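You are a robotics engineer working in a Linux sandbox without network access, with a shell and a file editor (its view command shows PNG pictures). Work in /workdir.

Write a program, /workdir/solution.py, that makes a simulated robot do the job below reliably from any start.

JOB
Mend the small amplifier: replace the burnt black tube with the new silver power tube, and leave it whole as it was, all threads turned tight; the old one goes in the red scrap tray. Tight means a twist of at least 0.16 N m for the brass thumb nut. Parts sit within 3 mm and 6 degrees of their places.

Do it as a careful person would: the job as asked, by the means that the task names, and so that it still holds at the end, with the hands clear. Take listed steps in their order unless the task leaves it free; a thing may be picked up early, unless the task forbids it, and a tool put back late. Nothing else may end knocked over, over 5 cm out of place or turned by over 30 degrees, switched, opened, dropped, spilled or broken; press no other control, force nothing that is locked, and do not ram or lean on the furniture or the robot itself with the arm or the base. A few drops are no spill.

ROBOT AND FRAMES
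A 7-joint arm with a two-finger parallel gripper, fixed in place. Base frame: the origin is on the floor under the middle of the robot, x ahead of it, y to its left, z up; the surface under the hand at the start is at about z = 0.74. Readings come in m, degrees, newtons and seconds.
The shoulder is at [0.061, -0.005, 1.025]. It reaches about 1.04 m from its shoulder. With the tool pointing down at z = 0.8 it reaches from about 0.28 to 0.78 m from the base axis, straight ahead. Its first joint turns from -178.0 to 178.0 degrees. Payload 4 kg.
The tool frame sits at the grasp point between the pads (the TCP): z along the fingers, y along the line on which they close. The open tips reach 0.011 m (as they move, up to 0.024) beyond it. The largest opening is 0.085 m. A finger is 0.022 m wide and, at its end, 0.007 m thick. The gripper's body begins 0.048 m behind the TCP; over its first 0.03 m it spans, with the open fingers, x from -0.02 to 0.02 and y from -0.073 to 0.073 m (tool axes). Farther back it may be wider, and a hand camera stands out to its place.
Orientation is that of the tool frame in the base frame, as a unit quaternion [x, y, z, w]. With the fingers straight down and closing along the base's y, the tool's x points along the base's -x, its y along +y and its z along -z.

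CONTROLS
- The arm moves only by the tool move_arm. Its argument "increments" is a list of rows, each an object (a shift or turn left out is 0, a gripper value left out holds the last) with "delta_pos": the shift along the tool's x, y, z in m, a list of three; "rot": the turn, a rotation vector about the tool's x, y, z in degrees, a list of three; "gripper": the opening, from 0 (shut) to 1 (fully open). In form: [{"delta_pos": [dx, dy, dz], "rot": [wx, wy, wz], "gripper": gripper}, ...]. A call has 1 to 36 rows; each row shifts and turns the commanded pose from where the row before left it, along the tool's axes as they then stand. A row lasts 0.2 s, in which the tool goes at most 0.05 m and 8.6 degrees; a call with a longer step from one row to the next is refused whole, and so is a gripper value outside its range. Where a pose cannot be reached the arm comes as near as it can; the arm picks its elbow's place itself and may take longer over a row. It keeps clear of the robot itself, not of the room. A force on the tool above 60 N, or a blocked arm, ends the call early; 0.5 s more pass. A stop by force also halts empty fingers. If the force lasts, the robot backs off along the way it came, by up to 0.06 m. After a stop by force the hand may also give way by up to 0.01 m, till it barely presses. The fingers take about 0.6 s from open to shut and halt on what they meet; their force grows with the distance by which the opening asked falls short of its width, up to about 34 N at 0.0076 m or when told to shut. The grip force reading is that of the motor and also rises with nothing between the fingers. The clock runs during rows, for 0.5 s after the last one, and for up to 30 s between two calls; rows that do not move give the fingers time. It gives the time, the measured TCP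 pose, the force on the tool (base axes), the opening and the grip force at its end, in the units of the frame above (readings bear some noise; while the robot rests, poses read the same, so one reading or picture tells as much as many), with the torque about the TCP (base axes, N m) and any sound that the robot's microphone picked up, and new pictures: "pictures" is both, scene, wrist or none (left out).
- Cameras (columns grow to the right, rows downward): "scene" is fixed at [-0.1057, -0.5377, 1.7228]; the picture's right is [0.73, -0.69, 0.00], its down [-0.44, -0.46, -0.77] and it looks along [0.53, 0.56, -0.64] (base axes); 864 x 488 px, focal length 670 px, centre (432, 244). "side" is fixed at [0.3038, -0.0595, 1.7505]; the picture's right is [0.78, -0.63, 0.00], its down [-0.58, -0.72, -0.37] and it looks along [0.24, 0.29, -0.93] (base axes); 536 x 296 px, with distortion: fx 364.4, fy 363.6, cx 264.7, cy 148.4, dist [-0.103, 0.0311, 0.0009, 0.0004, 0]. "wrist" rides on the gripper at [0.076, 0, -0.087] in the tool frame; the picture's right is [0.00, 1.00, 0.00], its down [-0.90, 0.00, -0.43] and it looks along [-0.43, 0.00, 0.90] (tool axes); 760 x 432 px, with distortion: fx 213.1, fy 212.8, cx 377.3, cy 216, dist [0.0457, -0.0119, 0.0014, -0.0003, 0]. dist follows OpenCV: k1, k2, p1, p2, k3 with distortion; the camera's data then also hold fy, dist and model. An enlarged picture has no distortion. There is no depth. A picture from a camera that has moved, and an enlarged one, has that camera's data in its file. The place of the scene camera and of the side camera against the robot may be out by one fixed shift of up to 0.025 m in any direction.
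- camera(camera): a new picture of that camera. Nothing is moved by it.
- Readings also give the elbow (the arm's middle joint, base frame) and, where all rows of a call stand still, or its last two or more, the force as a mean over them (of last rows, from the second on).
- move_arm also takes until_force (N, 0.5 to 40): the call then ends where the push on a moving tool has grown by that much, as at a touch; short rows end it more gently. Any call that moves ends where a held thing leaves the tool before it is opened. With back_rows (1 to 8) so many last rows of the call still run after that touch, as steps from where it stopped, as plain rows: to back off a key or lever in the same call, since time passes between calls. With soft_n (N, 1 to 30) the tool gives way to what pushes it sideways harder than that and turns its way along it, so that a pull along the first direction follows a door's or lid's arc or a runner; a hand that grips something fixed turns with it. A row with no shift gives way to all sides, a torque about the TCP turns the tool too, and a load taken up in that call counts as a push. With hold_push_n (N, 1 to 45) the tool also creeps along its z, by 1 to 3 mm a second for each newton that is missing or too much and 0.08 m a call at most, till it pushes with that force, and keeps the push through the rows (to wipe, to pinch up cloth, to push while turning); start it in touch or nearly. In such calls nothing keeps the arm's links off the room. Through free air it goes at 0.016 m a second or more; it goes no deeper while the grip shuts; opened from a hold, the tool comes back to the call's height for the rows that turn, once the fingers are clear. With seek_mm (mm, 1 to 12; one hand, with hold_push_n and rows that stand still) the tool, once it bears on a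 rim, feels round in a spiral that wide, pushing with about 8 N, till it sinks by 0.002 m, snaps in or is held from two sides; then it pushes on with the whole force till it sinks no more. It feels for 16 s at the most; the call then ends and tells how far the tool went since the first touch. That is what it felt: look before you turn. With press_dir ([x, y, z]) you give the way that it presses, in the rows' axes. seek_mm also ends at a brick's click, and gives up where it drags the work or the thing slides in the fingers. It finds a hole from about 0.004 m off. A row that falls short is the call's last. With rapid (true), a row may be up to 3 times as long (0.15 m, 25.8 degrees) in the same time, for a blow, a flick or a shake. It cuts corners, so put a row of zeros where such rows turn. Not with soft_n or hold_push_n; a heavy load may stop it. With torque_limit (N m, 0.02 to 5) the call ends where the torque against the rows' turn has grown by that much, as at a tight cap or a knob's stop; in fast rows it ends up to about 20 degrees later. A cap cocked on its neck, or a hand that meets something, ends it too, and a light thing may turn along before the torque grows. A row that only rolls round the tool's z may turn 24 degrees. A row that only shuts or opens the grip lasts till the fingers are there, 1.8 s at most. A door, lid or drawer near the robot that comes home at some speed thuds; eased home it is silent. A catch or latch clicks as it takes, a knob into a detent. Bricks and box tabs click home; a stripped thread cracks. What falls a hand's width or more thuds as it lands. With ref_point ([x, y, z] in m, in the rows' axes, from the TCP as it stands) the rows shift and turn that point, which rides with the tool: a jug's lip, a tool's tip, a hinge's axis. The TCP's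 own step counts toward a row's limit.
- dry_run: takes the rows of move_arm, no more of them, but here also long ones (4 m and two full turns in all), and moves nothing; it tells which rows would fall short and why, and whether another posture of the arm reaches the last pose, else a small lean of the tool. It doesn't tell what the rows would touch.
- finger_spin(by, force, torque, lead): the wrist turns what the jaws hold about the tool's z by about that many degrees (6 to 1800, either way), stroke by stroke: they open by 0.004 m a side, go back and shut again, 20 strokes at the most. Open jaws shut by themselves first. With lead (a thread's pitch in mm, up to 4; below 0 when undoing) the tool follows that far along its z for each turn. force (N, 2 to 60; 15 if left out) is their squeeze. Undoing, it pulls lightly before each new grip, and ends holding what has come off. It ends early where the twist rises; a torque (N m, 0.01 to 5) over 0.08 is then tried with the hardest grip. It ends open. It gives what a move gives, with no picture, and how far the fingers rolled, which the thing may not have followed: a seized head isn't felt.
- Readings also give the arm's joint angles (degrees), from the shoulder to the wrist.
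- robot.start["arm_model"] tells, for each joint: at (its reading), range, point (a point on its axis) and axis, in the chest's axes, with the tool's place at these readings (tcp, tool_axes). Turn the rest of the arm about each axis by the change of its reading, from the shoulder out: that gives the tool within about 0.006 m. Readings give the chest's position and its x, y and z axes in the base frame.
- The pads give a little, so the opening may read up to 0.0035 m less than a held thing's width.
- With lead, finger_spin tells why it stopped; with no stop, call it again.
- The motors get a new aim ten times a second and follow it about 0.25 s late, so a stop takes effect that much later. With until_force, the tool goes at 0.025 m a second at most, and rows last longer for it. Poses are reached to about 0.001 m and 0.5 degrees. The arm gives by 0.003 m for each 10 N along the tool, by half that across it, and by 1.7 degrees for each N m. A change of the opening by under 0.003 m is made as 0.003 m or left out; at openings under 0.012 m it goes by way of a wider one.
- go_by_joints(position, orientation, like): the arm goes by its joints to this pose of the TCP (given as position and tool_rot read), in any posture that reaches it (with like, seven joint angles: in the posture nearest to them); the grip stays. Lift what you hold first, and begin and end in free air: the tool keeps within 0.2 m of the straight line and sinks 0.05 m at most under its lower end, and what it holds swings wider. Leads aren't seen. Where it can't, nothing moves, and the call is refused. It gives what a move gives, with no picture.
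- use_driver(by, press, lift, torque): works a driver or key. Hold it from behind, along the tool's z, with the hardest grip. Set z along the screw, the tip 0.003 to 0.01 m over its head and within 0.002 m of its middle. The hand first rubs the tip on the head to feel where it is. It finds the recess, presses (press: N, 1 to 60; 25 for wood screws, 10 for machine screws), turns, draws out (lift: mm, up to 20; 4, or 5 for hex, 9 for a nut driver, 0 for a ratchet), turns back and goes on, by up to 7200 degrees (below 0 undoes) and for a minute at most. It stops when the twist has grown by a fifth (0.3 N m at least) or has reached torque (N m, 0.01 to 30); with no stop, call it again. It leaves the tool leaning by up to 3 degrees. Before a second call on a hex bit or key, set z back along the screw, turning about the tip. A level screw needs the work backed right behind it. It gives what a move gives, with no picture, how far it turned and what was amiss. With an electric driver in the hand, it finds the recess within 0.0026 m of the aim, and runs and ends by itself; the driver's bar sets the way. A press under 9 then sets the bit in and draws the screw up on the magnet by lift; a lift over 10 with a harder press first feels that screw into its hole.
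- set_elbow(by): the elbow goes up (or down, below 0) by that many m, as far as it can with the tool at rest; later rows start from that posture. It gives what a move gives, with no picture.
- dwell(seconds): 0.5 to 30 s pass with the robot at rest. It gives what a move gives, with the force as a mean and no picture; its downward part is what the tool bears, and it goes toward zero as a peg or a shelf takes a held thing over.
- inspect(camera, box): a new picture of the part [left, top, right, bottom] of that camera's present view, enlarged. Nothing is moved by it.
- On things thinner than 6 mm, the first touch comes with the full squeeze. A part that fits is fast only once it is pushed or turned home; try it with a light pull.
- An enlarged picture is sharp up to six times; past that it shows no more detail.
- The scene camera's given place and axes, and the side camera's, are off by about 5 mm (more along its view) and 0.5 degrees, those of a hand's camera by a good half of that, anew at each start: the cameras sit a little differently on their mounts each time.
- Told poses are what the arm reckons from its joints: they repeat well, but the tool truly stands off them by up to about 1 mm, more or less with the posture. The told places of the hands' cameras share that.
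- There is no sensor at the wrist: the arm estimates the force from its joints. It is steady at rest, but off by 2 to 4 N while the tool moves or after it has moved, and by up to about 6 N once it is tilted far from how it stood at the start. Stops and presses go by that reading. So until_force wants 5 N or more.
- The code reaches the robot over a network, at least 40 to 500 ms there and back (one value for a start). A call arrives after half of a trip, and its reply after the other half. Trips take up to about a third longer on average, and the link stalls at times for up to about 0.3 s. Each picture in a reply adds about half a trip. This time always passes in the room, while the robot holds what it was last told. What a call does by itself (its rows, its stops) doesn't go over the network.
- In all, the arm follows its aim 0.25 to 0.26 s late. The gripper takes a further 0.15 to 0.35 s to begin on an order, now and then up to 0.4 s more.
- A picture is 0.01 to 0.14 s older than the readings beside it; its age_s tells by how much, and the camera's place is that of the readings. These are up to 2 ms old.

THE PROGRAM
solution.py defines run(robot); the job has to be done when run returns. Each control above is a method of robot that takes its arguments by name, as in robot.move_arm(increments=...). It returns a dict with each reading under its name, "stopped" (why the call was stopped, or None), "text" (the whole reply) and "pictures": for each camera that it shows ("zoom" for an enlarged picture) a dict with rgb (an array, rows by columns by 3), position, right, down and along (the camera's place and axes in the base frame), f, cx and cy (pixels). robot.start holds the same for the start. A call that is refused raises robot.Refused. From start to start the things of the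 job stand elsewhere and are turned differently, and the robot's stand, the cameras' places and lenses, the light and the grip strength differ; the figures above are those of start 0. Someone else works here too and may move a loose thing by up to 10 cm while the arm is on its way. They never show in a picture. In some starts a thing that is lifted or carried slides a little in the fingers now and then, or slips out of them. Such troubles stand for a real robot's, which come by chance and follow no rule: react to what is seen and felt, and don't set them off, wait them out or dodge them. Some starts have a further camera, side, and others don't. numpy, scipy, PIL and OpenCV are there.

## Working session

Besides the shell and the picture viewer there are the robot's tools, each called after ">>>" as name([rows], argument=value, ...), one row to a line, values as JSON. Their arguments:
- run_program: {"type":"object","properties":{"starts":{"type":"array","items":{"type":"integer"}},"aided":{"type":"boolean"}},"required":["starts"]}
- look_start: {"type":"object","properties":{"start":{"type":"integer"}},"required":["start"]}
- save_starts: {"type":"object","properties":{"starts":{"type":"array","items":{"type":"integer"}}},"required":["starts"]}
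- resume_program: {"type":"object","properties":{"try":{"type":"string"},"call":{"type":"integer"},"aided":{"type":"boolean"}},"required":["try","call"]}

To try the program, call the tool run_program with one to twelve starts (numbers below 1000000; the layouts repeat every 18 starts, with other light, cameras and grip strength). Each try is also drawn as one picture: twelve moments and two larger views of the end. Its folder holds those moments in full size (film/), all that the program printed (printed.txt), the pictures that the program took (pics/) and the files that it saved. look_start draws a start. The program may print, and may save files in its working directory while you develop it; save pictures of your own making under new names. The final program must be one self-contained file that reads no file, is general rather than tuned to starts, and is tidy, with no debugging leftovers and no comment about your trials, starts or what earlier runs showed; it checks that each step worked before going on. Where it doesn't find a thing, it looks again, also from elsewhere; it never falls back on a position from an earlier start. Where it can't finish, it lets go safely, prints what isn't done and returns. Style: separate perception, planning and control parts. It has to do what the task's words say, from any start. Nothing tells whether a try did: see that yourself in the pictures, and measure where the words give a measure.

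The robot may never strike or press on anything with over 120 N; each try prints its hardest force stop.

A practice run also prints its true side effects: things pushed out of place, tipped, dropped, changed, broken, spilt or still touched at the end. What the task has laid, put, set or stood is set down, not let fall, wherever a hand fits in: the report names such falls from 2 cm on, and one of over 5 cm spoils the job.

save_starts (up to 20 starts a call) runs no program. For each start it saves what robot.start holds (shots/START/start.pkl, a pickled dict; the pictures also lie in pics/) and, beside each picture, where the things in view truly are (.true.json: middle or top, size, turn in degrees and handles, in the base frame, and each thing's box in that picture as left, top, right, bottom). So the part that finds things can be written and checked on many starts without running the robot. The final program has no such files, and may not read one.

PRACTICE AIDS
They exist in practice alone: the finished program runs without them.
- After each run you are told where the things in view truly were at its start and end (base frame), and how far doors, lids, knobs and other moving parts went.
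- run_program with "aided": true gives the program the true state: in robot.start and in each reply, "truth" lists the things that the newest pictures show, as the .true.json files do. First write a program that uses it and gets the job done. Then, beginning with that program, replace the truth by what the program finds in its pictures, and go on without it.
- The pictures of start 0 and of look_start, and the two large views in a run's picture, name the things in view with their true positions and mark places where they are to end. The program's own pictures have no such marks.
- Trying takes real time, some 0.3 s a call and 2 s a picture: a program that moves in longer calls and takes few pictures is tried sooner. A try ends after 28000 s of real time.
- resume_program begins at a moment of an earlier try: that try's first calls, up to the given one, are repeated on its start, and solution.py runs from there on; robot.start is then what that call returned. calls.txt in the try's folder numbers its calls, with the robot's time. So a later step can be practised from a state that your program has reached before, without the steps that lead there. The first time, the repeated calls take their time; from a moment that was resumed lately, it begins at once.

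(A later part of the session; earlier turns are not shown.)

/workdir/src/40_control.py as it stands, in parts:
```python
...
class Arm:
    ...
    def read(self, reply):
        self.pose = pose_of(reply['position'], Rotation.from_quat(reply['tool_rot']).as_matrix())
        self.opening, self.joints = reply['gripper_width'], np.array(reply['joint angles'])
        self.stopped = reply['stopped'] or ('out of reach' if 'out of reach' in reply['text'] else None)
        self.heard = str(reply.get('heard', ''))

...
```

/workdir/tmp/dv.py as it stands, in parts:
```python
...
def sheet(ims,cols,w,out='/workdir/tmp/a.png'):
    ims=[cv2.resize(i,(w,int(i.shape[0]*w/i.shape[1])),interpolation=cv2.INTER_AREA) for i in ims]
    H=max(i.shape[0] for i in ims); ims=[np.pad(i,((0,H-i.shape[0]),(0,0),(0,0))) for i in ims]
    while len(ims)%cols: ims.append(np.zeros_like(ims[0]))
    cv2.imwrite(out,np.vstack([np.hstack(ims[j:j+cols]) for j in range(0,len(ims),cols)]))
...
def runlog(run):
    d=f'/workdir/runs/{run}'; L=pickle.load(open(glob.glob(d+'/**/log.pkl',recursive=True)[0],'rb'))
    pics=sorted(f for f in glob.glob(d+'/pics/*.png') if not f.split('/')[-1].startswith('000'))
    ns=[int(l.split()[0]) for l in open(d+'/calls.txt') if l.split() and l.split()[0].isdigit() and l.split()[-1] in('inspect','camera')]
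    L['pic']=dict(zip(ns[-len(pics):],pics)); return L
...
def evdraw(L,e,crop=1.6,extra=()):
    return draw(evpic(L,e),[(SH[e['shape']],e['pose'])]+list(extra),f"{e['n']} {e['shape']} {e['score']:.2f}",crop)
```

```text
                                                                                                                                                                                                                                                                                                                                                                                                                                                                                                                                                                                                                                                                                                                                                                                                                                                                                                                                                                                                                                                                                                                                                                                                                                                                                                                                                                                                                                                                                                                                                                                                                                                                                                                                                                                                                                                                                                                                                                                                                                                                                                                                                                                                                                                                 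        
SUMMARY ['8:dropped', '8:the keeper bar does not stay in one place', '8:the keeper bar does not stay in one place', '8:the keeper bar does not stay in one place', '8:the keeper bar does not stay in one place', '8:the keeper bar does not stay in one place', 'GAVE UP'] ['DROP8:68mm@181'] t 979.3 calls 337 burnt -1

start 52: the program ran to its end; ended at 712 s after 288 calls; force stops 0; side effects: none; picture: runs/022_start52/film.png
truly, at the start (base frame, m): tube cage middle [0.633, -0.025, 0.843], turned -90.0 degrees; silver power tube middle [0.472, -0.224, 0.763], turned 117.0 degrees; brass thumb nut middle [0.633, 0.033, 0.895], turned -90.0 degrees; brass thumb nut middle [0.633, -0.083, 0.895], turned -90.0 degrees; scrap top [0.633, -0.258, 0.751], turned -34.0 degrees
truly, at the end (base frame, m): tube keeper bar middle [0.503, -0.015, 0.751], turned -90.0 degrees; tube cage middle [0.504, 0.144, 0.793], turned -90.0 degrees; silver power tube middle [0.633, 0.001, 0.84], turned -90.0 degrees; silver power tube middle [0.74, -0.218, 0.763], turned 174.0 degrees; brass thumb nut middle [0.504, 0.173, 0.845], turned -73.0 degrees; brass thumb nut middle [0.503, 0.117, 0.845], turned -68.0 degrees; burnt black tube middle [0.629, -0.262, 0.767], turned -128.0 degrees; scrap top [0.633, -0.258, 0.751], turned -34.0 degrees; red scrap tray middle [0.633, -0.258, 0.762], turned -34.0 degrees; wooden care kit middle [0.598, -0.45, 0.755], turned -90.0 degrees; blue job board middle [0.623, -0.035, 0.75], turned -90.0 degrees; amplifier chassis middle [0.655, -0.025, 0.823], turned -90.0 degrees; purple polishing cloth middle [0.845, -0.422, 0.761], its own corners [[0.778, -0.446, 0.741], [0.865, -0.517, 0.742], [0.913, -0.43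, 0.764], [0.777, -0.36, 0.741]], 18% lying open; amplifier leaflet middle [0.903, -0.035, 0.873], turned -90.0 degrees
                                                                                                                                                                                                                                                                                                                                                                                                                                                                                                                                                                                                                                                                                                                                                                                                                                                                                                                                                                                                                                                                                                                                                                                                                                                                                                                                                                                                                                                                                                                                                                                                                                                                                                                                                                                                                                                                                                                                                                                                                                                                                                                                                                                                                                                                                                                                                                        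                                         
SUMMARY ['8:dropped', '9:dropped', '9:the black tube was not found', '9:the black tube was not found'] ['DROP8:55mm@198', 'pop@227', 'DROP9:64mm@233'] t 712.0 calls 288 burnt -1

start 53: the program ran to its end; ended at 479 s after 201 calls; force stops 0; side effects: none; picture: runs/022_start53/film.png
truly, at the start (base frame, m): tube cage middle [0.633, 0.075, 0.843], turned -90.0 degrees; silver power tube middle [0.532, 0.059, 0.763], turned -46.0 degrees; brass thumb nut middle [0.633, 0.133, 0.895], turned -90.0 degrees; brass thumb nut middle [0.633, 0.017, 0.895], turned -90.0 degrees; scrap top [0.625, -0.141, 0.751], turned 91.0 degrees
truly, at the end (base frame, m): tube keeper bar middle [0.552, 0.163, 0.751], turned -102.0 degrees; tube cage middle [0.504, 0.245, 0.793], turned -90.0 degrees; silver power tube middle [0.633, 0.101, 0.84], turned -90.0 degrees; silver power tube middle [0.528, 0.055, 0.763], turned -131.0 degrees; brass thumb nut middle [0.503, 0.273, 0.845], turned -83.0 degrees; brass thumb nut middle [0.504, 0.218, 0.845], turned -75.0 degrees; burnt black tube middle [0.633, 0.049, 0.84], turned -90.0 degrees; scrap top [0.625, -0.141, 0.751], turned 91.0 degrees; blue job board middle [0.623, 0.065, 0.75], turned -90.0 degrees; amplifier chassis middle [0.656, 0.075, 0.823], turned -90.0 degrees; fret wax bottle middle [0.533, 0.375, 0.766], turned -90.0 degrees; fretboard oil bottle middle [0.608, 0.375, 0.78], turned -90.0 degrees; string cleaner bottle middle [0.678, 0.375, 0.782], turned -90.0 degrees; guitar polish bottle middle [0.753, 0.375, 0.79], turned -90.0 degrees; red scrap tray middle [0.625, -0.141, 0.762], turned 91.0 degrees; amplifier leaflet middle [0.903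, 0.065, 0.873], turned -90.0 degrees
                                                                                                                                                                                                                                                                                                                                                                                                                                                                                                                                                                                                                                                                                                                                                                                                                                                                                                                                                                                                                                                                                                                                                                                                                                                                                                                                                                                                                                                                                                                                                                                                                                                                                                                                                                                                                                                                                                                                                                                                                                                                                                                                                                                                                                                                    
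SUMMARY ['8:dropped', '8:the hand has no room around the keeper bar', '8:the hand has no room around the keeper bar', '8:the hand has no room around the keeper bar', '8:the hand has no room around the keeper bar', '8:the hand has no room around the keeper bar', 'GAVE UP'] ['DROP8:68mm@181'] t 478.6 calls 201 burnt -1

start 54: the program ran to its end; ended at 577 s after 256 calls; force stops 0; side effects: none; picture: runs/022_start54/film.png
truly, at the start (base frame, m): tube cage middle [0.583, 0.225, 0.843], turned -90.0 degrees; silver power tube middle [0.455, -0.024, 0.763], turned 160.0 degrees; brass thumb nut middle [0.583, 0.283, 0.895], turned -90.0 degrees; brass thumb nut middle [0.583, 0.167, 0.895], turned -90.0 degrees; scrap top [0.443, 0.16, 0.751], turned 134.0 degrees; red scrap tray middle [0.443, 0.16, 0.762], turned 134.0 degrees
truly, at the end (base frame, m): tube keeper bar middle [0.555, 0.33, 0.801], turned -100.0 degrees; tube cage middle [0.455, 0.395, 0.793], turned -90.0 degrees; silver power tube middle [0.583, 0.251, 0.84], turned -90.0 degrees; silver power tube middle [0.582, 0.028, 0.763], turned -94.0 degrees; brass thumb nut middle [0.454, 0.424, 0.845], turned -101.0 degrees; brass thumb nut middle [0.454, 0.368, 0.845], turned -90.0 degrees; burnt black tube middle [0.438, 0.16, 0.766], turned -142.0 degrees; scrap top [0.443, 0.16, 0.751], turned 134.0 degrees; red scrap tray middle [0.443, 0.16, 0.762], turned 134.0 degrees; blue job board middle [0.573, 0.215, 0.75], turned -90.0 degrees; amplifier chassis middle [0.606, 0.225, 0.823], turned -90.0 degrees; fret wax bottle middle [0.483, 0.525, 0.766], turned -90.0 degrees; fretboard oil bottle middle [0.558, 0.525, 0.78], turned -90.0 degrees; wooden care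 kit middle [0.548, -0.2, 0.755], turned -90.0 degrees; string cleaner bottle middle [0.628, 0.525, 0.782], turned -90.0 degrees; amplifier leaflet middle [0.853, 0.215, 0.873], turned -90.0 degrees
                                                                                                                                                                                                                                                                                                                                                                                                                                                                                                                                                                                                                                                                                                                                                                                                                                                                                                                                                                                                                                                                                                                                                                                                                                                                                                                                                                                                                                                                                                                                                                                                                                                                                                                                                                                                                                                                                                                                                                                                                                                                                                                                                                                                                                                                                         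                                                                                                                                                                                            
SUMMARY ['8:dropped', '9:dropped'] ['DROP8:46mm@198', 'pop@225', 'DROP9:50mm@231'] t 576.7 calls 256 burnt -1

start 55: the program ran to its end; ended at 912 s after 338 calls; force stops 0; side effects: none; picture: runs/022_start55/film.png
truly, at the start (base frame, m): tube cage middle [0.571, 0.395, 0.843], turned -45.0 degrees; silver power tube middle [0.692, 0.183, 0.763], turned -141.0 degrees; brass thumb nut middle [0.53, 0.436, 0.895], turned -45.0 degrees; brass thumb nut middle [0.612, 0.354, 0.895], turned -45.0 degrees; scrap top [0.762, 0.289, 0.751], turned -45.0 degrees
truly, at the end (base frame, m): tube keeper bar middle [0.464, 0.384, 0.78], turned -98.0 degrees; tube cage middle [0.358, 0.425, 0.793], turned -45.0 degrees; silver power tube middle [0.553, 0.413, 0.84], turned -45.0 degrees; silver power tube middle [0.688, 0.188, 0.763], turned 134.0 degrees; brass thumb nut middle [0.338, 0.446, 0.845], turned -30.0 degrees; brass thumb nut middle [0.378, 0.406, 0.845], turned -23.0 degrees; burnt black tube middle [0.589, 0.376, 0.84], turned -45.0 degrees; scrap top [0.762, 0.289, 0.751], turned -45.0 degrees; blue job board middle [0.571, 0.381, 0.75], turned -45.0 degrees; amplifier chassis middle [0.587, 0.411, 0.823], turned -45.0 degrees; fret wax bottle middle [0.288, 0.536, 0.766], turned -45.0 degrees; fretboard oil bottle middle [0.341, 0.589, 0.78], turned -45.0 degrees; string cleaner bottle middle [0.391, 0.639, 0.782], turned -45.0 degrees; red scrap tray middle [0.762, 0.289, 0.762], turned -45.0 degrees; guitar polish bottle middle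 [0.444, 0.692, 0.79], turned -45.0 degrees; amplifier leaflet middle [0.769, 0.579, 0.873], turned -45.0 degrees
                                                                                                                                                                                                                                                                                                                                                                                                                                                                                                                                                                                                                                                                                                                                                                                                                                                                                                                                                                                                                                                                                                                                                                                                                                                                                                                                                                                                                                                                                                                                                                                                                                                                                                                                                                                                                                                                                                                                                                                                                                                                                                                                                                                                                                                                         
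SUMMARY ['8:dropped', '8:the keeper bar does not stay in one place', '8:the keeper bar does not stay in one place', '8:the keeper bar does not stay in one place', '8:the keeper bar does not stay in one place', '8:the keeper bar does not stay in one place', 'GAVE UP'] ['DROP8:74mm@181'] t 911.4 calls 338 burnt -1

start 56: the program ran to its end; ended at 788 s after 286 calls; force stops 0; side effects: none; picture: runs/022_start56/film.png
truly, at the start (base frame, m): tube cage middle [0.633, 0.025, 0.843], turned -90.0 degrees; silver power tube middle [0.506, -0.151, 0.762], turned 155.0 degrees; brass thumb nut middle [0.633, 0.083, 0.895], turned -90.0 degrees; brass thumb nut middle [0.633, -0.033, 0.895], turned -90.0 degrees; scrap top [0.62, -0.2, 0.752], turned 109.0 degrees
truly, at the end (base frame, m): tube keeper bar middle [0.605, 0.13, 0.801], turned -100.0 degrees; tube cage middle [0.503, 0.195, 0.793], turned -90.0 degrees; silver power tube middle [0.633, 0.051, 0.84], turned -90.0 degrees; silver power tube middle [0.506, -0.151, 0.762], turned 155.0 degrees; brass thumb nut middle [0.503, 0.223, 0.845], turned -77.0 degrees; brass thumb nut middle [0.503, 0.168, 0.845], turned -75.0 degrees; burnt black tube middle [0.633, -0.001, 0.839], turned -90.0 degrees; scrap top [0.62, -0.2, 0.752], turned 109.0 degrees; amplifier chassis middle [0.655, 0.025, 0.823], turned -90.0 degrees; blue job board middle [0.623, 0.015, 0.75], turned -90.0 degrees; fret wax bottle middle [0.533, 0.325, 0.766], turned -90.0 degrees; fretboard oil bottle middle [0.608, 0.325, 0.78], turned -90.0 degrees; string cleaner bottle middle [0.678, 0.325, 0.782], turned -90.0 degrees; red scrap tray middle [0.62, -0.2, 0.763], turned 109.0 degrees; guitar polish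 bottle middle [0.753, 0.325, 0.79], turned -90.0 degrees; amplifier leaflet middle [0.903, 0.015, 0.873], turned -90.0 degrees
                                                                                                                                                                                                                                                                                                                                                                                                                                                                                                                                                                                                                                                                                                                                                                                                                                                                                                                                                                                                                                                                                                                                                                                                                                                                                                                                                                                                                                                                                                                                                                                                                                                                                                                                                                                                                                                                                                                                                                                                                                                                                                                                                                                                                                                                                                
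SUMMARY ['8:dropped', '9:dropped', '9:the black tube was not found', '9:the black tube was not found', '9:the black tube was not found', '9:the black tube was not found', '9:the black tube was not found', 'GAVE UP'] ['DROP8:25mm@179', 'pop@204', 'DROP9:48mm@210'] t 787.5 calls 286 burnt -1

start 57: the program ran to its end; ended at 1433 s after 458 calls; force stops 0; side effects: am burnt was dropped, not set down; picture: runs/022_start57/film.png
truly, at the start (base frame, m): tube cage middle [0.465, 0.359, 0.843], turned -45.0 degrees; silver power tube middle [0.435, 0.152, 0.761], turned -36.0 degrees; brass thumb nut middle [0.424, 0.4, 0.895], turned -45.0 degrees; brass thumb nut middle [0.506, 0.318, 0.895], turned -45.0 degrees; scrap top [0.656, 0.253, 0.751], turned -45.0 degrees; amplifier chassis middle [0.481, 0.375, 0.823], turned -45.0 degrees
truly, at the end (base frame, m): tube keeper bar middle [0.323, 0.487, 0.751], turned 45.0 degrees; tube cage middle [0.253, 0.389, 0.793], turned -45.0 degrees; silver power tube middle [0.447, 0.378, 0.84], turned -45.0 degrees; silver power tube middle [0.606, 0.172, 0.762], turned -174.0 degrees; brass thumb nut middle [0.233, 0.41, 0.845], turned -31.0 degrees; brass thumb nut middle [0.272, 0.37, 0.845], turned -18.0 degrees; burnt black tube middle [0.343, 0.233, 0.761], turned 115.0 degrees; scrap top [0.656, 0.253, 0.751], turned -45.0 degrees; blue job board middle [0.465, 0.345, 0.75], turned -45.0 degrees; amplifier chassis middle [0.481, 0.375, 0.823], turned -45.0 degrees; fret wax bottle middle [0.182, 0.501, 0.766], turned -45.0 degrees; red scrap tray middle [0.656, 0.253, 0.762], turned -45.0 degrees; fretboard oil bottle middle [0.235, 0.554, 0.78], turned -45.0 degrees; string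 cleaner bottle middle [0.285, 0.603, 0.782], turned -45.0 degrees; guitar polish bottle middle [0.338, 0.656, 0.79], turned -45.0 degrees; amplifier leaflet middle [0.663, 0.543, 0.873], turned -45.0 degrees
                                                                                                                                                                                                                                                                                                                                                                                                                                                                                                                                                                                                                                                                                                                                                                                                                                                                                                                                                                                                                                                                                                                                                                                                                                                                                                                                                                                                                                                                                                                                                                                                                                                                                                                                                                                                                                                                                                                                                                                                                                                                                                                                         
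SUMMARY ['8:dropped', '8:the fingers did not close on the keeper bar', '9:dropped', '9:the black tube does not stay in one place', '9:the black tube does not stay in one place', '9:the black tube does not stay in one place', '9:the black tube does not stay in one place', '9:the black tube does not stay in one place', 'GAVE UP'] ['DROP8:60mm@200', 'pop@242', 'thud@244', 'DROP9:77mm@248', 'moved black tube@255'] t 1433.0 calls 458 burnt -1

start 58: the program ran to its end; ended at 518 s after 240 calls; force stops 0; side effects: none; picture: runs/022_start58/film.png
truly, at the start (base frame, m): tube cage middle [0.536, -0.43, 0.843], turned -135.0 degrees; silver power tube middle [0.441, -0.352, 0.763], turned -123.0 degrees; brass thumb nut middle [0.577, -0.389, 0.895], turned -135.0 degrees; brass thumb nut middle [0.495, -0.471, 0.895], turned -135.0 degrees; scrap top [0.349, -0.581, 0.751], turned 29.0 degrees; fret wax bottle middle [0.677, -0.147, 0.766], turned -135.0 degrees
truly, at the end (base frame, m): tube keeper bar middle [0.59, -0.336, 0.801], turned -145.0 degrees; tube cage middle [0.564, -0.218, 0.793], turned -135.0 degrees; silver power tube middle [0.555, -0.412, 0.84], turned -135.0 degrees; silver power tube middle [0.437, -0.35, 0.763], turned 152.0 degrees; brass thumb nut middle [0.585, -0.197, 0.845], turned -124.0 degrees; brass thumb nut middle [0.545, -0.237, 0.845], turned -120.0 degrees; burnt black tube middle [0.351, -0.581, 0.766], turned -54.0 degrees; scrap top [0.349, -0.581, 0.751], turned 29.0 degrees; red scrap tray middle [0.349, -0.581, 0.762], turned 29.0 degrees; wooden care kit middle [0.211, -0.706, 0.755], turned -135.0 degrees; blue job board middle [0.522, -0.43, 0.75], turned -135.0 degrees; amplifier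 chassis middle [0.552, -0.446, 0.823], turned -135.0 degrees; purple polishing cloth middle [0.406, -0.86, 0.761], its own corners [[0.341, -0.831, 0.741], [0.352, -0.941, 0.742], [0.448, -0.914, 0.764], [0.401, -0.768, 0.741]], 18% lying open; amplifier leaflet middle [0.72, -0.628, 0.873], turned -135.0 degrees
                                                                                                                                                                                                                                                                                                                                                                                                                                                                                                                                                                                                                                                                                                                                                                                                                                                                                                                                                                                                                                                                                                                                                                                                                                                                                                                                                                                                                                                                                                                                                                                                                                                                                                                                                                                                                                                                                                                                                                                                                                                                                                                                                                    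                                                                                                                                                                                                                                                                                                                 
SUMMARY ['8:dropped', '9:dropped'] ['DROP8:34mm@181', 'pop@208', 'DROP9:40mm@214'] t 517.8 calls 240 burnt -1
```

```bash
cd /workdir; grep -h "find_perched" runs/022_*/printed.txt | cut -c1-170; cat > tmp/t9.py <<'EOF'
exec(open('/workdir/tmp/dv.py').read())
ims=[]
for s in (49,56,52,54):
    L=runlog(f'022_start{s}'); e=[e for e in L['events'] if e['f']=='find_perched' and e['shape']=='tube'][0]
    ims.append(evdraw(L,e,1.5))
sheet(ims,4,380)
EOF
python3 tmp/t9.py
```

```text
    <184> find_perched keeper bar s=0.10 [  3.9  -0.3 136. ] yaw -89.6 el 0.0 moved [0.3 3.9 0.  0.  0.  0.4] TRUE d=[ 33.4 -64.7  78.3] yaw 136.0 tilt 0 cpu 0.8
    <221> find_perched tube s=0.63 [  0.1 -26.   65.3] yaw 180.0 el 89.9 moved [ 1.3 -0.1  0.  -0.   0.   0.1] TRUE d=[ 0.2 -0.6  0.2] yaw -135.0 tilt 0 cpu 0.9
    <236> find_perched tube s=0.61 [  0.  -26.   65.6] yaw 180.0 el 89.9 moved [ 1.6 -0.   0.   0.  -0.   0.1] TRUE d=[ 0.2 -0.6  0.4] yaw -135.0 tilt 0 cpu 1.1
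    <251> find_perched tube s=0.66 [  0.1 -26.   65.9] yaw 180.0 el 89.7 moved [ 1.9 -0.1  0.   0.   0.   0.3] TRUE d=[ 0.1 -0.6  0.7] yaw -135.0 tilt 0 cpu 1.1
    <266> find_perched tube s=0.60 [ -0.1 -26.   65.6] yaw 180.0 el 89.9 moved [ 1.6  0.1  0.   0.  -0.   0.1] TRUE d=[ 0.  -0.6  0.4] yaw -135.0 tilt 0 cpu 0.9
    <281> find_perched tube s=0.67 [ -0.1 -26.   65.9] yaw 180.0 el 89.9 moved [ 1.9  0.1  0.   0.  -0.   0.1] TRUE d=[ 0.1 -0.6  0.7] yaw -135.0 tilt 0 cpu 1.0
    <210> find_perched keeper bar s=0.20 [  3.8  -1.8 136. ] yaw -89.4 el 0.0 moved [1.8 3.8 0.  0.  0.  0.6] TRUE d=[ 43.9 -69.4  77.4] yaw -159.0 tilt 180 cpu 1.1
    <184> find_perched keeper bar s=0.16 [  4.1   0.5 136. ] yaw -87.9 el 0.0 moved [-0.5  4.1  0.   0.   0.   2.1] TRUE d=[ 88.  -53.6  97.3] yaw -149.0 tilt 152 cpu 0.8
    <190> find_perched keeper bar s=0.18 [  4.2   0.2 136. ] yaw -88.9 el 0.0 moved [-0.2  4.2  0.   0.   0.   1.1] TRUE d=[ 88.1 -54.   97.3] yaw -149.0 tilt 152 cpu 1.4
    <196> find_perched keeper bar s=0.16 [  4.   -0.4 136. ] yaw -89.2 el 0.0 moved [0.4 4.  0.  0.  0.  0.8] TRUE d=[ 87.8 -54.6  97.3] yaw -149.0 tilt 152 cpu 1.3
    <202> find_perched keeper bar s=0.21 [ -9.   -6.6 159.6] yaw -91.0 el -1.0 moved [ 6.6 -9.  23.6 -2.4  1.  -0.9] TRUE d=[ 74.7 -60.7 120.9] yaw -149.0 tilt 152 cpu 1.
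    <208> find_perched keeper bar s=0.16 [  4.1   0.3 136. ] yaw -88.3 el 0.0 moved [-0.3  4.1  0.   0.   0.   1.7] TRUE d=[ 88.  -53.9  97.3] yaw -149.0 tilt 152 cpu 1.5
    <215> find_perched keeper bar s=0.15 [  4.1  -0.2 136. ] yaw -88.1 el 0.0 moved [0.2 4.1 0.  0.  0.  1.9] TRUE d=[ 88.  -54.4  97.3] yaw -149.0 tilt 152 cpu 1.4
    <221> find_perched keeper bar s=0.24 [ -9.   -5.4 159.1] yaw -88.6 el 1.6 moved [ 5.4 -9.  23.1 -6.7 -1.6  1.3] TRUE d=[ 74.4 -59.7 120.4] yaw -149.0 tilt 152 cpu 1.5
    <227> find_perched keeper bar s=0.15 [  3.8   1.5 136. ] yaw -88.0 el 0.0 moved [-1.5  3.8  0.   0.   0.   2. ] TRUE d=[ 87.7 -52.6  97.3] yaw -149.0 tilt 152 cpu 1.4
    <233> find_perched keeper bar s=0.14 [  4.    1.1 136. ] yaw -88.6 el 0.0 moved [-1.1  4.   0.   0.   0.   1.4] TRUE d=[ 87.9 -53.1  97.3] yaw -149.0 tilt 152 cpu 1.3
    <239> find_perched keeper bar s=0.14 [  4.5  -0.1 136. ] yaw -88.1 el 0.0 moved [0.1 4.5 0.  0.  0.  1.9] TRUE d=[ 88.4 -54.2  97.3] yaw -149.0 tilt 152 cpu 1.4
    <246> find_perched keeper bar s=0.26 [-10.2  -3.9 158.5] yaw -90.6 el -0.7 moved [  3.9 -10.2  22.5  -0.3   0.7  -0.6] TRUE d=[ 73.7 -58.1 119.8] yaw -149.0 tilt 152 
    <252> find_perched keeper bar s=0.13 [  4.1   0.7 136. ] yaw -88.0 el 0.0 moved [-0.7  4.1  0.   0.   0.   2. ] TRUE d=[ 88.  -53.4  97.3] yaw -149.0 tilt 152 cpu 1.1
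    <258> find_perched keeper bar s=0.20 [  4.4   1.6 136. ] yaw -88.3 el 0.0 moved [-1.6  4.4  0.   0.   0.   1.7] TRUE d=[ 88.2 -52.6  97.3] yaw -149.0 tilt 152 cpu 1.4
    <264> find_perched keeper bar s=0.15 [  4.2   0.  136. ] yaw -88.7 el 0.0 moved [-0.   4.2  0.   0.   0.   1.3] TRUE d=[ 88.1 -54.2  97.3] yaw -149.0 tilt 152 cpu 1.2
    <270> find_perched keeper bar s=0.17 [  4.3   1.  136. ] yaw -87.6 el 0.0 moved [-1.   4.3  0.   0.   0.   2.4] TRUE d=[ 88.2 -53.2  97.3] yaw -149.0 tilt 152 cpu 1.4
    <277> find_perched keeper bar s=0.17 [  4.3  -0.  136. ] yaw -88.7 el 0.0 moved [0.  4.3 0.  0.  0.  1.3] TRUE d=[ 88.1 -54.2  97.3] yaw -149.0 tilt 152 cpu 1.2
    <283> find_perched keeper bar s=0.23 [-10.9  -8.2 157.3] yaw -90.1 el -0.1 moved [  8.2 -10.9  21.3  -0.1   0.1  -0.1] TRUE d=[ 73.  -62.3 118.6] yaw -149.0 tilt 152 
    <289> find_perched keeper bar s=0.18 [  4.2   0.  136. ] yaw -88.8 el 0.0 moved [-0.   4.2  0.   0.   0.   1.2] TRUE d=[ 88.1 -54.1  97.3] yaw -149.0 tilt 152 cpu 1.3
    <295> find_perched keeper bar s=0.17 [  4.2  -0.2 136. ] yaw -88.9 el 0.0 moved [0.2 4.2 0.  0.  0.  1.1] TRUE d=[ 88.1 -54.4  97.3] yaw -149.0 tilt 152 cpu 1.2
    <301> find_perched keeper bar s=0.15 [  3.6   1.3 136. ] yaw -87.8 el 0.0 moved [-1.3  3.6  0.   0.   0.   2.2] TRUE d=[ 87.4 -52.9  97.3] yaw -149.0 tilt 152 cpu 1.0
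    <308> find_perched keeper bar s=0.28 [-10.1   0.4 159. ] yaw -88.7 el 1.5 moved [ -0.4 -10.1  23.   -1.1  -1.5   1.3] TRUE d=[ 73.7 -53.9 120.3] yaw -149.0 tilt 152 c
    <314> find_perched keeper bar s=0.13 [  3.1   1.1 136. ] yaw -87.7 el 0.0 moved [-1.1  3.1  0.   0.   0.   2.3] TRUE d=[ 87.  -53.   97.3] yaw -149.0 tilt 152 cpu 1.3
    <320> find_perched keeper bar s=0.17 [  3.7   0.5 136. ] yaw -88.4 el 0.0 moved [-0.5  3.7  0.   0.   0.   1.6] TRUE d=[ 87.6 -53.7  97.3] yaw -149.0 tilt 152 cpu 1.3
    <326> find_perched keeper bar s=0.13 [  4.   -0.4 136. ] yaw -88.6 el 0.0 moved [0.4 4.  0.  0.  0.  1.4] TRUE d=[ 87.8 -54.5  97.3] yaw -149.0 tilt 152 cpu 1.3
    <332> find_perched keeper bar s=0.16 [  4.2   0.6 136. ] yaw -87.6 el 0.0 moved [-0.6  4.2  0.   0.   0.   2.4] TRUE d=[ 88.1 -53.6  97.3] yaw -149.0 tilt 152 cpu 1.2
    <201> find_perched keeper bar s=0.09 [  3.7   2.  136. ] yaw -88.5 el 0.0 moved [-2.   3.7  0.   0.   0.   1.5] TRUE d=[ 32.6 -64.8  78.6] yaw 170.0 tilt 0 cpu 1.2
    <238> find_perched tube s=0.70 [  0.  -26.   65.8] yaw 180.0 el 89.9 moved [ 1.8 -0.   0.   0.  -0.   0.1] TRUE d=[-0.2  0.2  0.9] yaw -94.0 tilt 0 cpu 1.2
    <253> find_perched tube s=0.66 [  0.5 -26.   65.4] yaw 180.0 el 89.8 moved [ 1.4 -0.5  0.  -0.  -0.   0.2] TRUE d=[0.2 0.2 0.5] yaw -94.0 tilt 0 cpu 0.9
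    <268> find_perched tube s=0.76 [  0.3 -26.   65.6] yaw 180.0 el 89.7 moved [ 1.6 -0.3  0.   0.   0.   0.3] TRUE d=[-0.1  0.2  0.7] yaw -94.0 tilt 0 cpu 1.3
    <184> find_perched keeper bar s=0.20 [  3.5   2.2 136. ] yaw -88.4 el 0.0 moved [-2.2  3.5  0.   0.   0.   1.6] TRUE d=[ 84.4 -85.4 127.9] yaw -102.0 tilt 180 cpu 1.2
    <201> find_perched keeper bar s=1.24 [  0.6   0.5 136. ] yaw -89.7 el 0.0 moved [-0.5  0.6  0.   0.   0.   0.3] TRUE d=[ 0.7  0.9 -0.2] yaw -90.0 tilt 0 cpu 0.9
    <236> find_perched tube s=0.80 [  0.1 -26.   65.3] yaw 180.0 el 89.9 moved [ 1.3 -0.1  0.   0.  -0.   0.1] TRUE d=[ 0.1  0.4 -0.3] yaw -91.0 tilt 0 cpu 1.1
    <184> find_perched keeper bar s=0.20 [  4.5   2.2 136. ] yaw -89.2 el 0.0 moved [-2.2  4.5  0.   0.   0.   0.8] TRUE d=[ 87.8 -64.8  97. ] yaw -98.0 tilt 151 cpu 1.4
    <190> find_perched keeper bar s=0.21 [  4.6   0.2 136. ] yaw -90.1 el 0.0 moved [-0.2  4.6  0.   0.   0.  -0.1] TRUE d=[ 88.  -66.7  97. ] yaw -98.0 tilt 151 cpu 1.3
    <196> find_perched keeper bar s=0.22 [  4.5   2.3 136. ] yaw -89.0 el 0.0 moved [-2.3  4.5  0.   0.   0.   1. ] TRUE d=[ 87.8 -64.7  97. ] yaw -98.0 tilt 151 cpu 1.0
    <202> find_perched keeper bar s=0.20 [  4.6   0.2 136. ] yaw -89.8 el 0.0 moved [-0.2  4.6  0.   0.   0.   0.2] TRUE d=[ 87.9 -66.7  97. ] yaw -98.0 tilt 151 cpu 1.0
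    <208> find_perched keeper bar s=0.22 [  4.4   2.4 136. ] yaw -88.8 el 0.0 moved [-2.4  4.4  0.   0.   0.   1.2] TRUE d=[ 87.7 -64.5  97. ] yaw -98.0 tilt 151 cpu 1.1
    <215> find_perched keeper bar s=0.20 [  4.6   1.9 136. ] yaw -89.2 el 0.0 moved [-1.9  4.6  0.   0.   0.   0.8] TRUE d=[ 87.9 -65.1  97. ] yaw -98.0 tilt 151 cpu 1.4
    <221> find_perched keeper bar s=0.22 [  4.4   2.2 136. ] yaw -88.8 el 0.0 moved [-2.2  4.4  0.   0.   0.   1.2] TRUE d=[ 87.8 -64.8  97. ] yaw -98.0 tilt 151 cpu 1.3
    <227> find_perched keeper bar s=0.22 [  4.3   2.  136. ] yaw -88.7 el 0.0 moved [-2.   4.3  0.   0.   0.   1.3] TRUE d=[ 87.6 -65.   97. ] yaw -98.0 tilt 151 cpu 1.3
    <233> find_perched keeper bar s=0.30 [  9.4   3.6 142.2] yaw -86.4 el 0.6 moved [-3.6  9.4  6.2  1.3 -0.6  3.6] TRUE d=[ 92.9 -63.4 103.2] yaw -98.0 tilt 151 cpu 1.4
    <239> find_perched keeper bar s=0.28 [ -8.    1.1 160.5] yaw -90.9 el -0.8 moved [-1.1 -8.  24.5 -0.2  0.8 -0.9] TRUE d=[ 75.3 -65.8 121.6] yaw -98.0 tilt 151 cpu 1.3
    <246> find_perched keeper bar s=0.31 [-10.2  -3.5 157.8] yaw -89.4 el 0.5 moved [  3.5 -10.2  21.8  -0.4  -0.5   0.6] TRUE d=[ 73.1 -70.5 118.8] yaw -98.0 tilt 151 cp
    <252> find_perched keeper bar s=0.21 [  4.3   0.1 136. ] yaw -89.7 el 0.0 moved [-0.1  4.3  0.   0.   0.   0.3] TRUE d=[ 87.7 -66.9  97. ] yaw -98.0 tilt 151 cpu 1.3
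    <258> find_perched keeper bar s=0.24 [  4.1   2.2 136. ] yaw -88.9 el 0.0 moved [-2.2  4.1  0.   0.   0.   1.1] TRUE d=[ 87.4 -64.8  97. ] yaw -98.0 tilt 151 cpu 1.0
    <264> find_perched keeper bar s=0.23 [  4.5   2.2 136. ] yaw -89.6 el 0.0 moved [-2.2  4.5  0.   0.   0.   0.4] TRUE d=[ 87.8 -64.8  97. ] yaw -98.0 tilt 151 cpu 1.0
    <270> find_perched keeper bar s=0.23 [  4.6   0.6 136. ] yaw -89.3 el 0.0 moved [-0.6  4.6  0.   0.   0.   0.7] TRUE d=[ 87.9 -66.3  97. ] yaw -98.0 tilt 151 cpu 1.1
    <277> find_perched keeper bar s=0.23 [  4.1   2.3 136. ] yaw -89.6 el 0.0 moved [-2.3  4.1  0.   0.   0.   0.4] TRUE d=[ 87.4 -64.6  97. ] yaw -98.0 tilt 151 cpu 1.2
    <283> find_perched keeper bar s=0.30 [ -8.9  -3.  160. ] yaw -92.0 el -2.0 moved [ 3.  -8.9 24.   0.8  2.  -2. ] TRUE d=[ 74.5 -69.8 121. ] yaw -98.0 tilt 151 cpu 1.2
    <290> find_perched keeper bar s=0.20 [  4.5   0.6 136. ] yaw -90.1 el 0.0 moved [-0.6  4.5  0.   0.   0.  -0.1] TRUE d=[ 87.8 -66.3  97. ] yaw -98.0 tilt 151 cpu 1.2
    <296> find_perched keeper bar s=0.22 [  4.7   2.  136. ] yaw -89.0 el 0.0 moved [-2.   4.7  0.   0.   0.   1. ] TRUE d=[ 88.1 -64.9  97. ] yaw -98.0 tilt 151 cpu 1.3
    <302> find_perched keeper bar s=0.21 [  4.    2.1 136. ] yaw -88.5 el 0.0 moved [-2.1  4.   0.   0.   0.   1.5] TRUE d=[ 87.4 -64.8  97. ] yaw -98.0 tilt 151 cpu 1.1
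    <309> find_perched keeper bar s=0.19 [  4.6   1.9 136. ] yaw -89.5 el 0.0 moved [-1.9  4.6  0.   0.   0.   0.5] TRUE d=[ 87.9 -65.   97. ] yaw -98.0 tilt 151 cpu 1.3
    <315> find_perched keeper bar s=0.27 [ -8.7   2.5 160.4] yaw -89.7 el 0.4 moved [-2.5 -8.7 24.4 -1.4 -0.4  0.3] TRUE d=[ 74.5 -64.5 121.4] yaw -98.0 tilt 151 cpu 1.1
    <321> find_perched keeper bar s=0.31 [  9.4   3.2 142.1] yaw -86.1 el 1.3 moved [-3.2  9.4  6.1  2.5 -1.3  3.9] TRUE d=[ 92.9 -63.8 103.2] yaw -98.0 tilt 151 cpu 1.3
    <327> find_perched keeper bar s=0.23 [  4.4   2.2 136. ] yaw -88.7 el 0.0 moved [-2.2  4.4  0.   0.   0.   1.3] TRUE d=[ 87.7 -64.7  97. ] yaw -98.0 tilt 151 cpu 1.3
    <333> find_perched keeper bar s=0.23 [  4.4   2.3 136. ] yaw -89.0 el 0.0 moved [-2.3  4.4  0.   0.   0.   1. ] TRUE d=[ 87.8 -64.6  97. ] yaw -98.0 tilt 151 cpu 1.4
    <215> find_perched tube s=0.68 [ -0.  -26.   63.5] yaw 180.0 el 89.8 moved [-0.5  0.  -0.   0.  -0.   0.2] TRUE d=[-0.  -0.2  0.5] yaw -90.0 tilt 0 cpu 0.9
    <230> find_perched tube s=0.73 [ -0.4 -26.   63.7] yaw 180.0 el 89.8 moved [-0.3  0.4  0.   0.   0.   0.2] TRUE d=[-0.4 -0.2  0.7] yaw -90.0 tilt 0 cpu 1.0
    <245> find_perched tube s=0.73 [ -0.4 -26.   63.8] yaw 180.0 el 89.9 moved [-0.2  0.4 -0.   0.   0.   0.1] TRUE d=[-0.4 -0.2  0.7] yaw -90.0 tilt 0 cpu 1.3
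    <260> find_perched tube s=0.73 [ -0.3 -26.   63.7] yaw 180.0 el 89.7 moved [-0.3  0.3  0.  -0.   0.   0.3] TRUE d=[-0.3 -0.2  0.7] yaw -90.0 tilt 0 cpu 1.1
    <275> find_perched tube s=0.74 [ -0.4 -26.   63.5] yaw 180.0 el 89.9 moved [-0.5  0.4 -0.  -0.   0.   0.1] TRUE d=[-0.4 -0.2  0.5] yaw -90.0 tilt 0 cpu 1.1
    <203> find_perched keeper bar s=0.26 [ -9.   -0.7 161. ] yaw -82.8 el 7.5 moved [ 0.7 -9.  25.   0.6 -7.4  7.2] TRUE d=[ 19.8 -65.8 101.2] yaw -142.0 tilt 0 cpu 1.2
    <216> find_perched keeper bar s=0.19 [  3.8   2.5 136. ] yaw -88.4 el 0.0 moved [-2.5  3.8  0.   0.   0.   1.6] TRUE d=[ 29.8 -74.9  76.2] yaw -163.0 tilt 0 cpu 1.0
    <253> find_perched tube s=0.31 [  2.2 -23.7  75. ] yaw 80.0 el 80.9 moved [11.  -2.2 -2.3 -0.1  9.  -1.6] TRUE d=[  2.6 -45.    9.3] yaw -45.0 tilt 0 cpu 1.1
    <261> find_perched tube s=0.31 [  2.4 -18.9  76.1] yaw 27.0 el 88.8 moved [12.1 -2.4 -7.1  0.   0.5 -1. ] TRUE d=[  2.5 -44.5  10.8] yaw -45.0 tilt 0 cpu 1.0
    <270> find_perched tube s=0.28 [  2.8 -22.6  72.9] yaw 90.4 el 80.6 moved [ 8.9 -2.8 -3.4  0.2  9.4  0. ] TRUE d=[  2.3 -43.6   7.2] yaw -45.0 tilt 0 cpu 0.9
    <278> find_perched tube s=0.33 [  2.4 -22.   78.7] yaw 55.3 el 87.3 moved [14.7 -2.4 -4.   0.1  2.2 -1.6] TRUE d=[  2.8 -46.6  13.4] yaw -45.0 tilt 0 cpu 1.1
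    <284> find_perched tube s=0.32 [  2.6 -25.   76. ] yaw 81.1 el 81.0 moved [12.  -2.6 -1.   0.1  8.9 -1.4] TRUE d=[  2.9 -46.2  10.3] yaw -45.0 tilt 0 cpu 1.1
    <295> find_perched tube s=0.29 [  2.6 -22.1  77.3] yaw 79.4 el 83.7 moved [13.3 -2.6 -3.9  0.2  6.2 -1.2] TRUE d=[  2.7 -44.8  11.8] yaw -45.0 tilt 0 cpu 0.9
    <303> find_perched tube s=0.29 [  1.6 -24.7  76.3] yaw 72.9 el 82.5 moved [12.3 -1.6 -1.3  0.   7.1 -2.2] TRUE d=[  2.3 -46.9  10.7] yaw -45.0 tilt 0 cpu 1.0
    <311> find_perched tube s=0.31 [  2.5 -25.   76. ] yaw 80.1 el 80.8 moved [12.  -2.5 -1.   0.1  9.1 -1.6] TRUE d=[  2.9 -46.1  10.3] yaw -45.0 tilt 0 cpu 0.8
    <319> find_perched tube s=0.35 [  2.5 -23.7  74.7] yaw 84.0 el 81.4 moved [10.7 -2.5 -2.3  0.1  8.5 -0.9] TRUE d=[  2.5 -45.1   9. ] yaw -45.0 tilt 0 cpu 1.1
    <327> find_perched tube s=0.31 [  2. -23.  76.] yaw 79.9 el 80.8 moved [12.  -2.  -3.  -0.1  9.  -1.6] TRUE d=[  2.4 -44.2  10.3] yaw -45.0 tilt 0 cpu 1.2
    <338> find_perched tube s=0.30 [  2.4 -23.6  75.2] yaw 79.8 el 82.5 moved [11.2 -2.4 -2.4  0.1  7.3 -1.3] TRUE d=[  2.6 -45.6   9.6] yaw -45.0 tilt 0 cpu 1.0
    <346> find_perched tube s=0.32 [  2.2 -23.8  74.2] yaw 82.9 el 81.0 moved [10.2 -2.2 -2.2  0.1  8.9 -1.1] TRUE d=[  2.4 -45.    8.5] yaw -45.0 tilt 0 cpu 1.0
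    <352> find_perched tube s=0.31 [  2.2 -23.5  73.9] yaw 83.7 el 80.9 moved [ 9.9 -2.2 -2.5  0.1  9.1 -1. ] TRUE d=[  2.3 -44.6   8.2] yaw -45.0 tilt 0 cpu 1.1
    <358> find_perched tube s=0.31 [  2.3 -22.7  73.4] yaw 82.7 el 80.3 moved [ 9.4 -2.3 -3.3 -0.1  9.6 -1.2] TRUE d=[  2.5 -43.6   7.6] yaw -45.0 tilt 0 cpu 1.1
    <367> find_perched tube s=0.31 [  2.5 -22.9  73.8] yaw 83.1 el 80.6 moved [ 9.8 -2.5 -3.1  0.1  9.4 -1.1] TRUE d=[  2.7 -44.    8. ] yaw -45.0 tilt 0 cpu 1.1
    <376> find_perched tube s=0.31 [  2.5 -24.4  76.2] yaw 81.1 el 81.4 moved [12.2 -2.5 -1.6 -0.1  8.5 -1.3] TRUE d=[  2.8 -45.9  10.5] yaw -45.0 tilt 0 cpu 1.0
    <384> find_perched tube s=0.30 [  1.9 -24.9  76.2] yaw 75.4 el 80.2 moved [12.2 -1.9 -1.1  0.   9.5 -2.5] TRUE d=[  2.8 -45.9  10.4] yaw -45.0 tilt 0 cpu 1.0
    <392> find_perched tube s=0.31 [  2.3 -23.5  75. ] yaw 84.3 el 81.3 moved [11.  -2.3 -2.5  0.1  8.6 -0.9] TRUE d=[  2.4 -44.9   9.3] yaw -45.0 tilt 0 cpu 1.0
    <400> find_perched tube s=0.32 [  2.7 -23.7  75.1] yaw 82.2 el 81.2 moved [11.1 -2.7 -2.3  0.1  8.7 -1.2] TRUE d=[  2.9 -45.1   9.4] yaw -45.0 tilt 0 cpu 0.7
    <408> find_perched tube s=0.32 [  3.4 -19.9  71.2] yaw 93.9 el 83.3 moved [ 7.2 -3.4 -6.1  0.   6.7  0.4] TRUE d=[  2.7 -42.3   5.6] yaw -45.0 tilt 0 cpu 0.8
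    <419> find_perched tube s=0.28 [  2.7 -22.7  73.5] yaw 84.7 el 80.7 moved [ 9.5 -2.7 -3.3 -0.   9.2 -0.9] TRUE d=[  2.7 -43.8   7.7] yaw -45.0 tilt 0 cpu 1.0
    <427> find_perched tube s=0.32 [  2.3 -20.2  77.7] yaw 68.7 el 86.9 moved [13.7 -2.3 -5.8  0.   2.9 -1.1] TRUE d=[  2.5 -44.6  12.3] yaw -45.0 tilt 0 cpu 1.0
    <435> find_perched tube s=0.34 [  2.2 -19.1  77.3] yaw 20.5 el 88.3 moved [13.3 -2.2 -6.9  0.   0.6 -1.6] TRUE d=[  2.6 -44.6  12. ] yaw -45.0 tilt 0 cpu 0.9
    <443> find_perched tube s=0.32 [  2.5 -24.1  74.8] yaw 82.1 el 81.0 moved [10.8 -2.5 -1.9  0.1  8.9 -1.2] TRUE d=[  2.8 -45.3   9.1] yaw -45.0 tilt 0 cpu 1.0
    <451> find_perched tube s=0.30 [  2.2 -24.1  75.2] yaw 78.8 el 81.0 moved [11.2 -2.2 -1.9  0.1  8.8 -1.8] TRUE d=[  2.7 -45.4   9.5] yaw -45.0 tilt 0 cpu 1.0
    <184> find_perched keeper bar s=1.29 [  0.4   0.4 136. ] yaw -90.1 el 0.0 moved [-0.4  0.4  0.   0.   0.  -0.1] TRUE d=[-0.5  0.  -0.1] yaw -135.0 tilt 0 cpu 1.4
    <219> find_perched tube s=0.80 [  0.4 -26.   65.6] yaw 180.0 el 89.8 moved [ 1.6 -0.4  0.   0.  -0.   0.2] TRUE d=[ 0.1 -0.2  0. ] yaw -131.0 tilt 0 cpu 0.9
```

View /workdir/tmp/a.png

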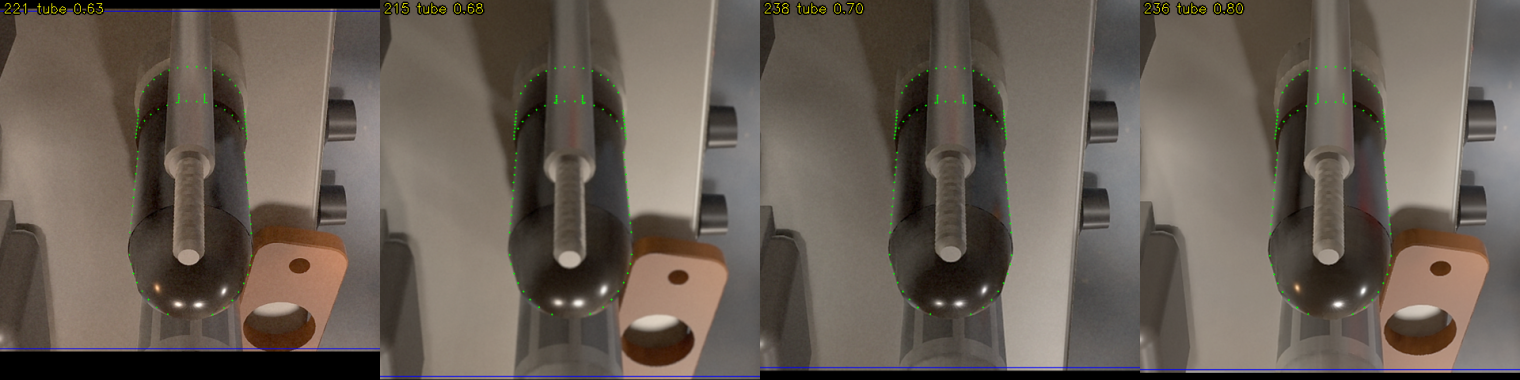

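```bash
cd /workdir; ls; wc -l src/*.py; cat build.py; ls runs | tail -30
```

```text
build.py
exp
mont.py
pics
runs
shots
solution.py
src
src_v1
start0
tmp
  142 src/00_head.py
  121 src/10_shapes.py
  246 src/20_vision.py
   98 src/25_sight.py
  344 src/30_planning.py
  129 src/40_control.py
  687 src/50_job.py
  124 src/90_dev.py
 1891 total
import sys,glob,pickle,zlib,base64
src=''.join(open(f).read() for f in sorted(glob.glob('/workdir/src/[0-7]*.py')))
if len(sys.argv)>1:
    dev=open('/workdir/src/90_dev.py').read(); cfg=''
    for a in sys.argv[2:]:
        k,v=a.split('=',1)
        if k=='resume':
            run,i=v.split(':'); st=[s for s in pickle.load(open(glob.glob(f'/workdir/runs/{run}/**/log.pkl',recursive=True)[0],'rb'))['states'] if s['index']==int(i)][0]
            cfg+=f"DEV['state']={base64.b64encode(zlib.compress(pickle.dumps(st)))!r}\n"; print('resume call',st['calls'])
        elif k=='extra': dev+=open(v).read()
        else: cfg+=f"DEV['{k}']={v}\n"
    src+=dev.replace('#CONFIG',cfg)
compile(src,'solution.py','exec'); open('/workdir/solution.py','w').write(src); print(len(src.split('\n')),'lines')
020_start34
020_start37
020_start39
020_start40
020_start41
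020_start42
020_start43
020_start44
020_start45
020_start48
021_start49
021_start50
021_start51
021_start52
021_start53
021_start54
021_start55
021_start56
021_start57
021_start58
022_start49
022_start50
022_start51
022_start52
022_start53
022_start54
022_start55
022_start56
022_start57
022_start58
```

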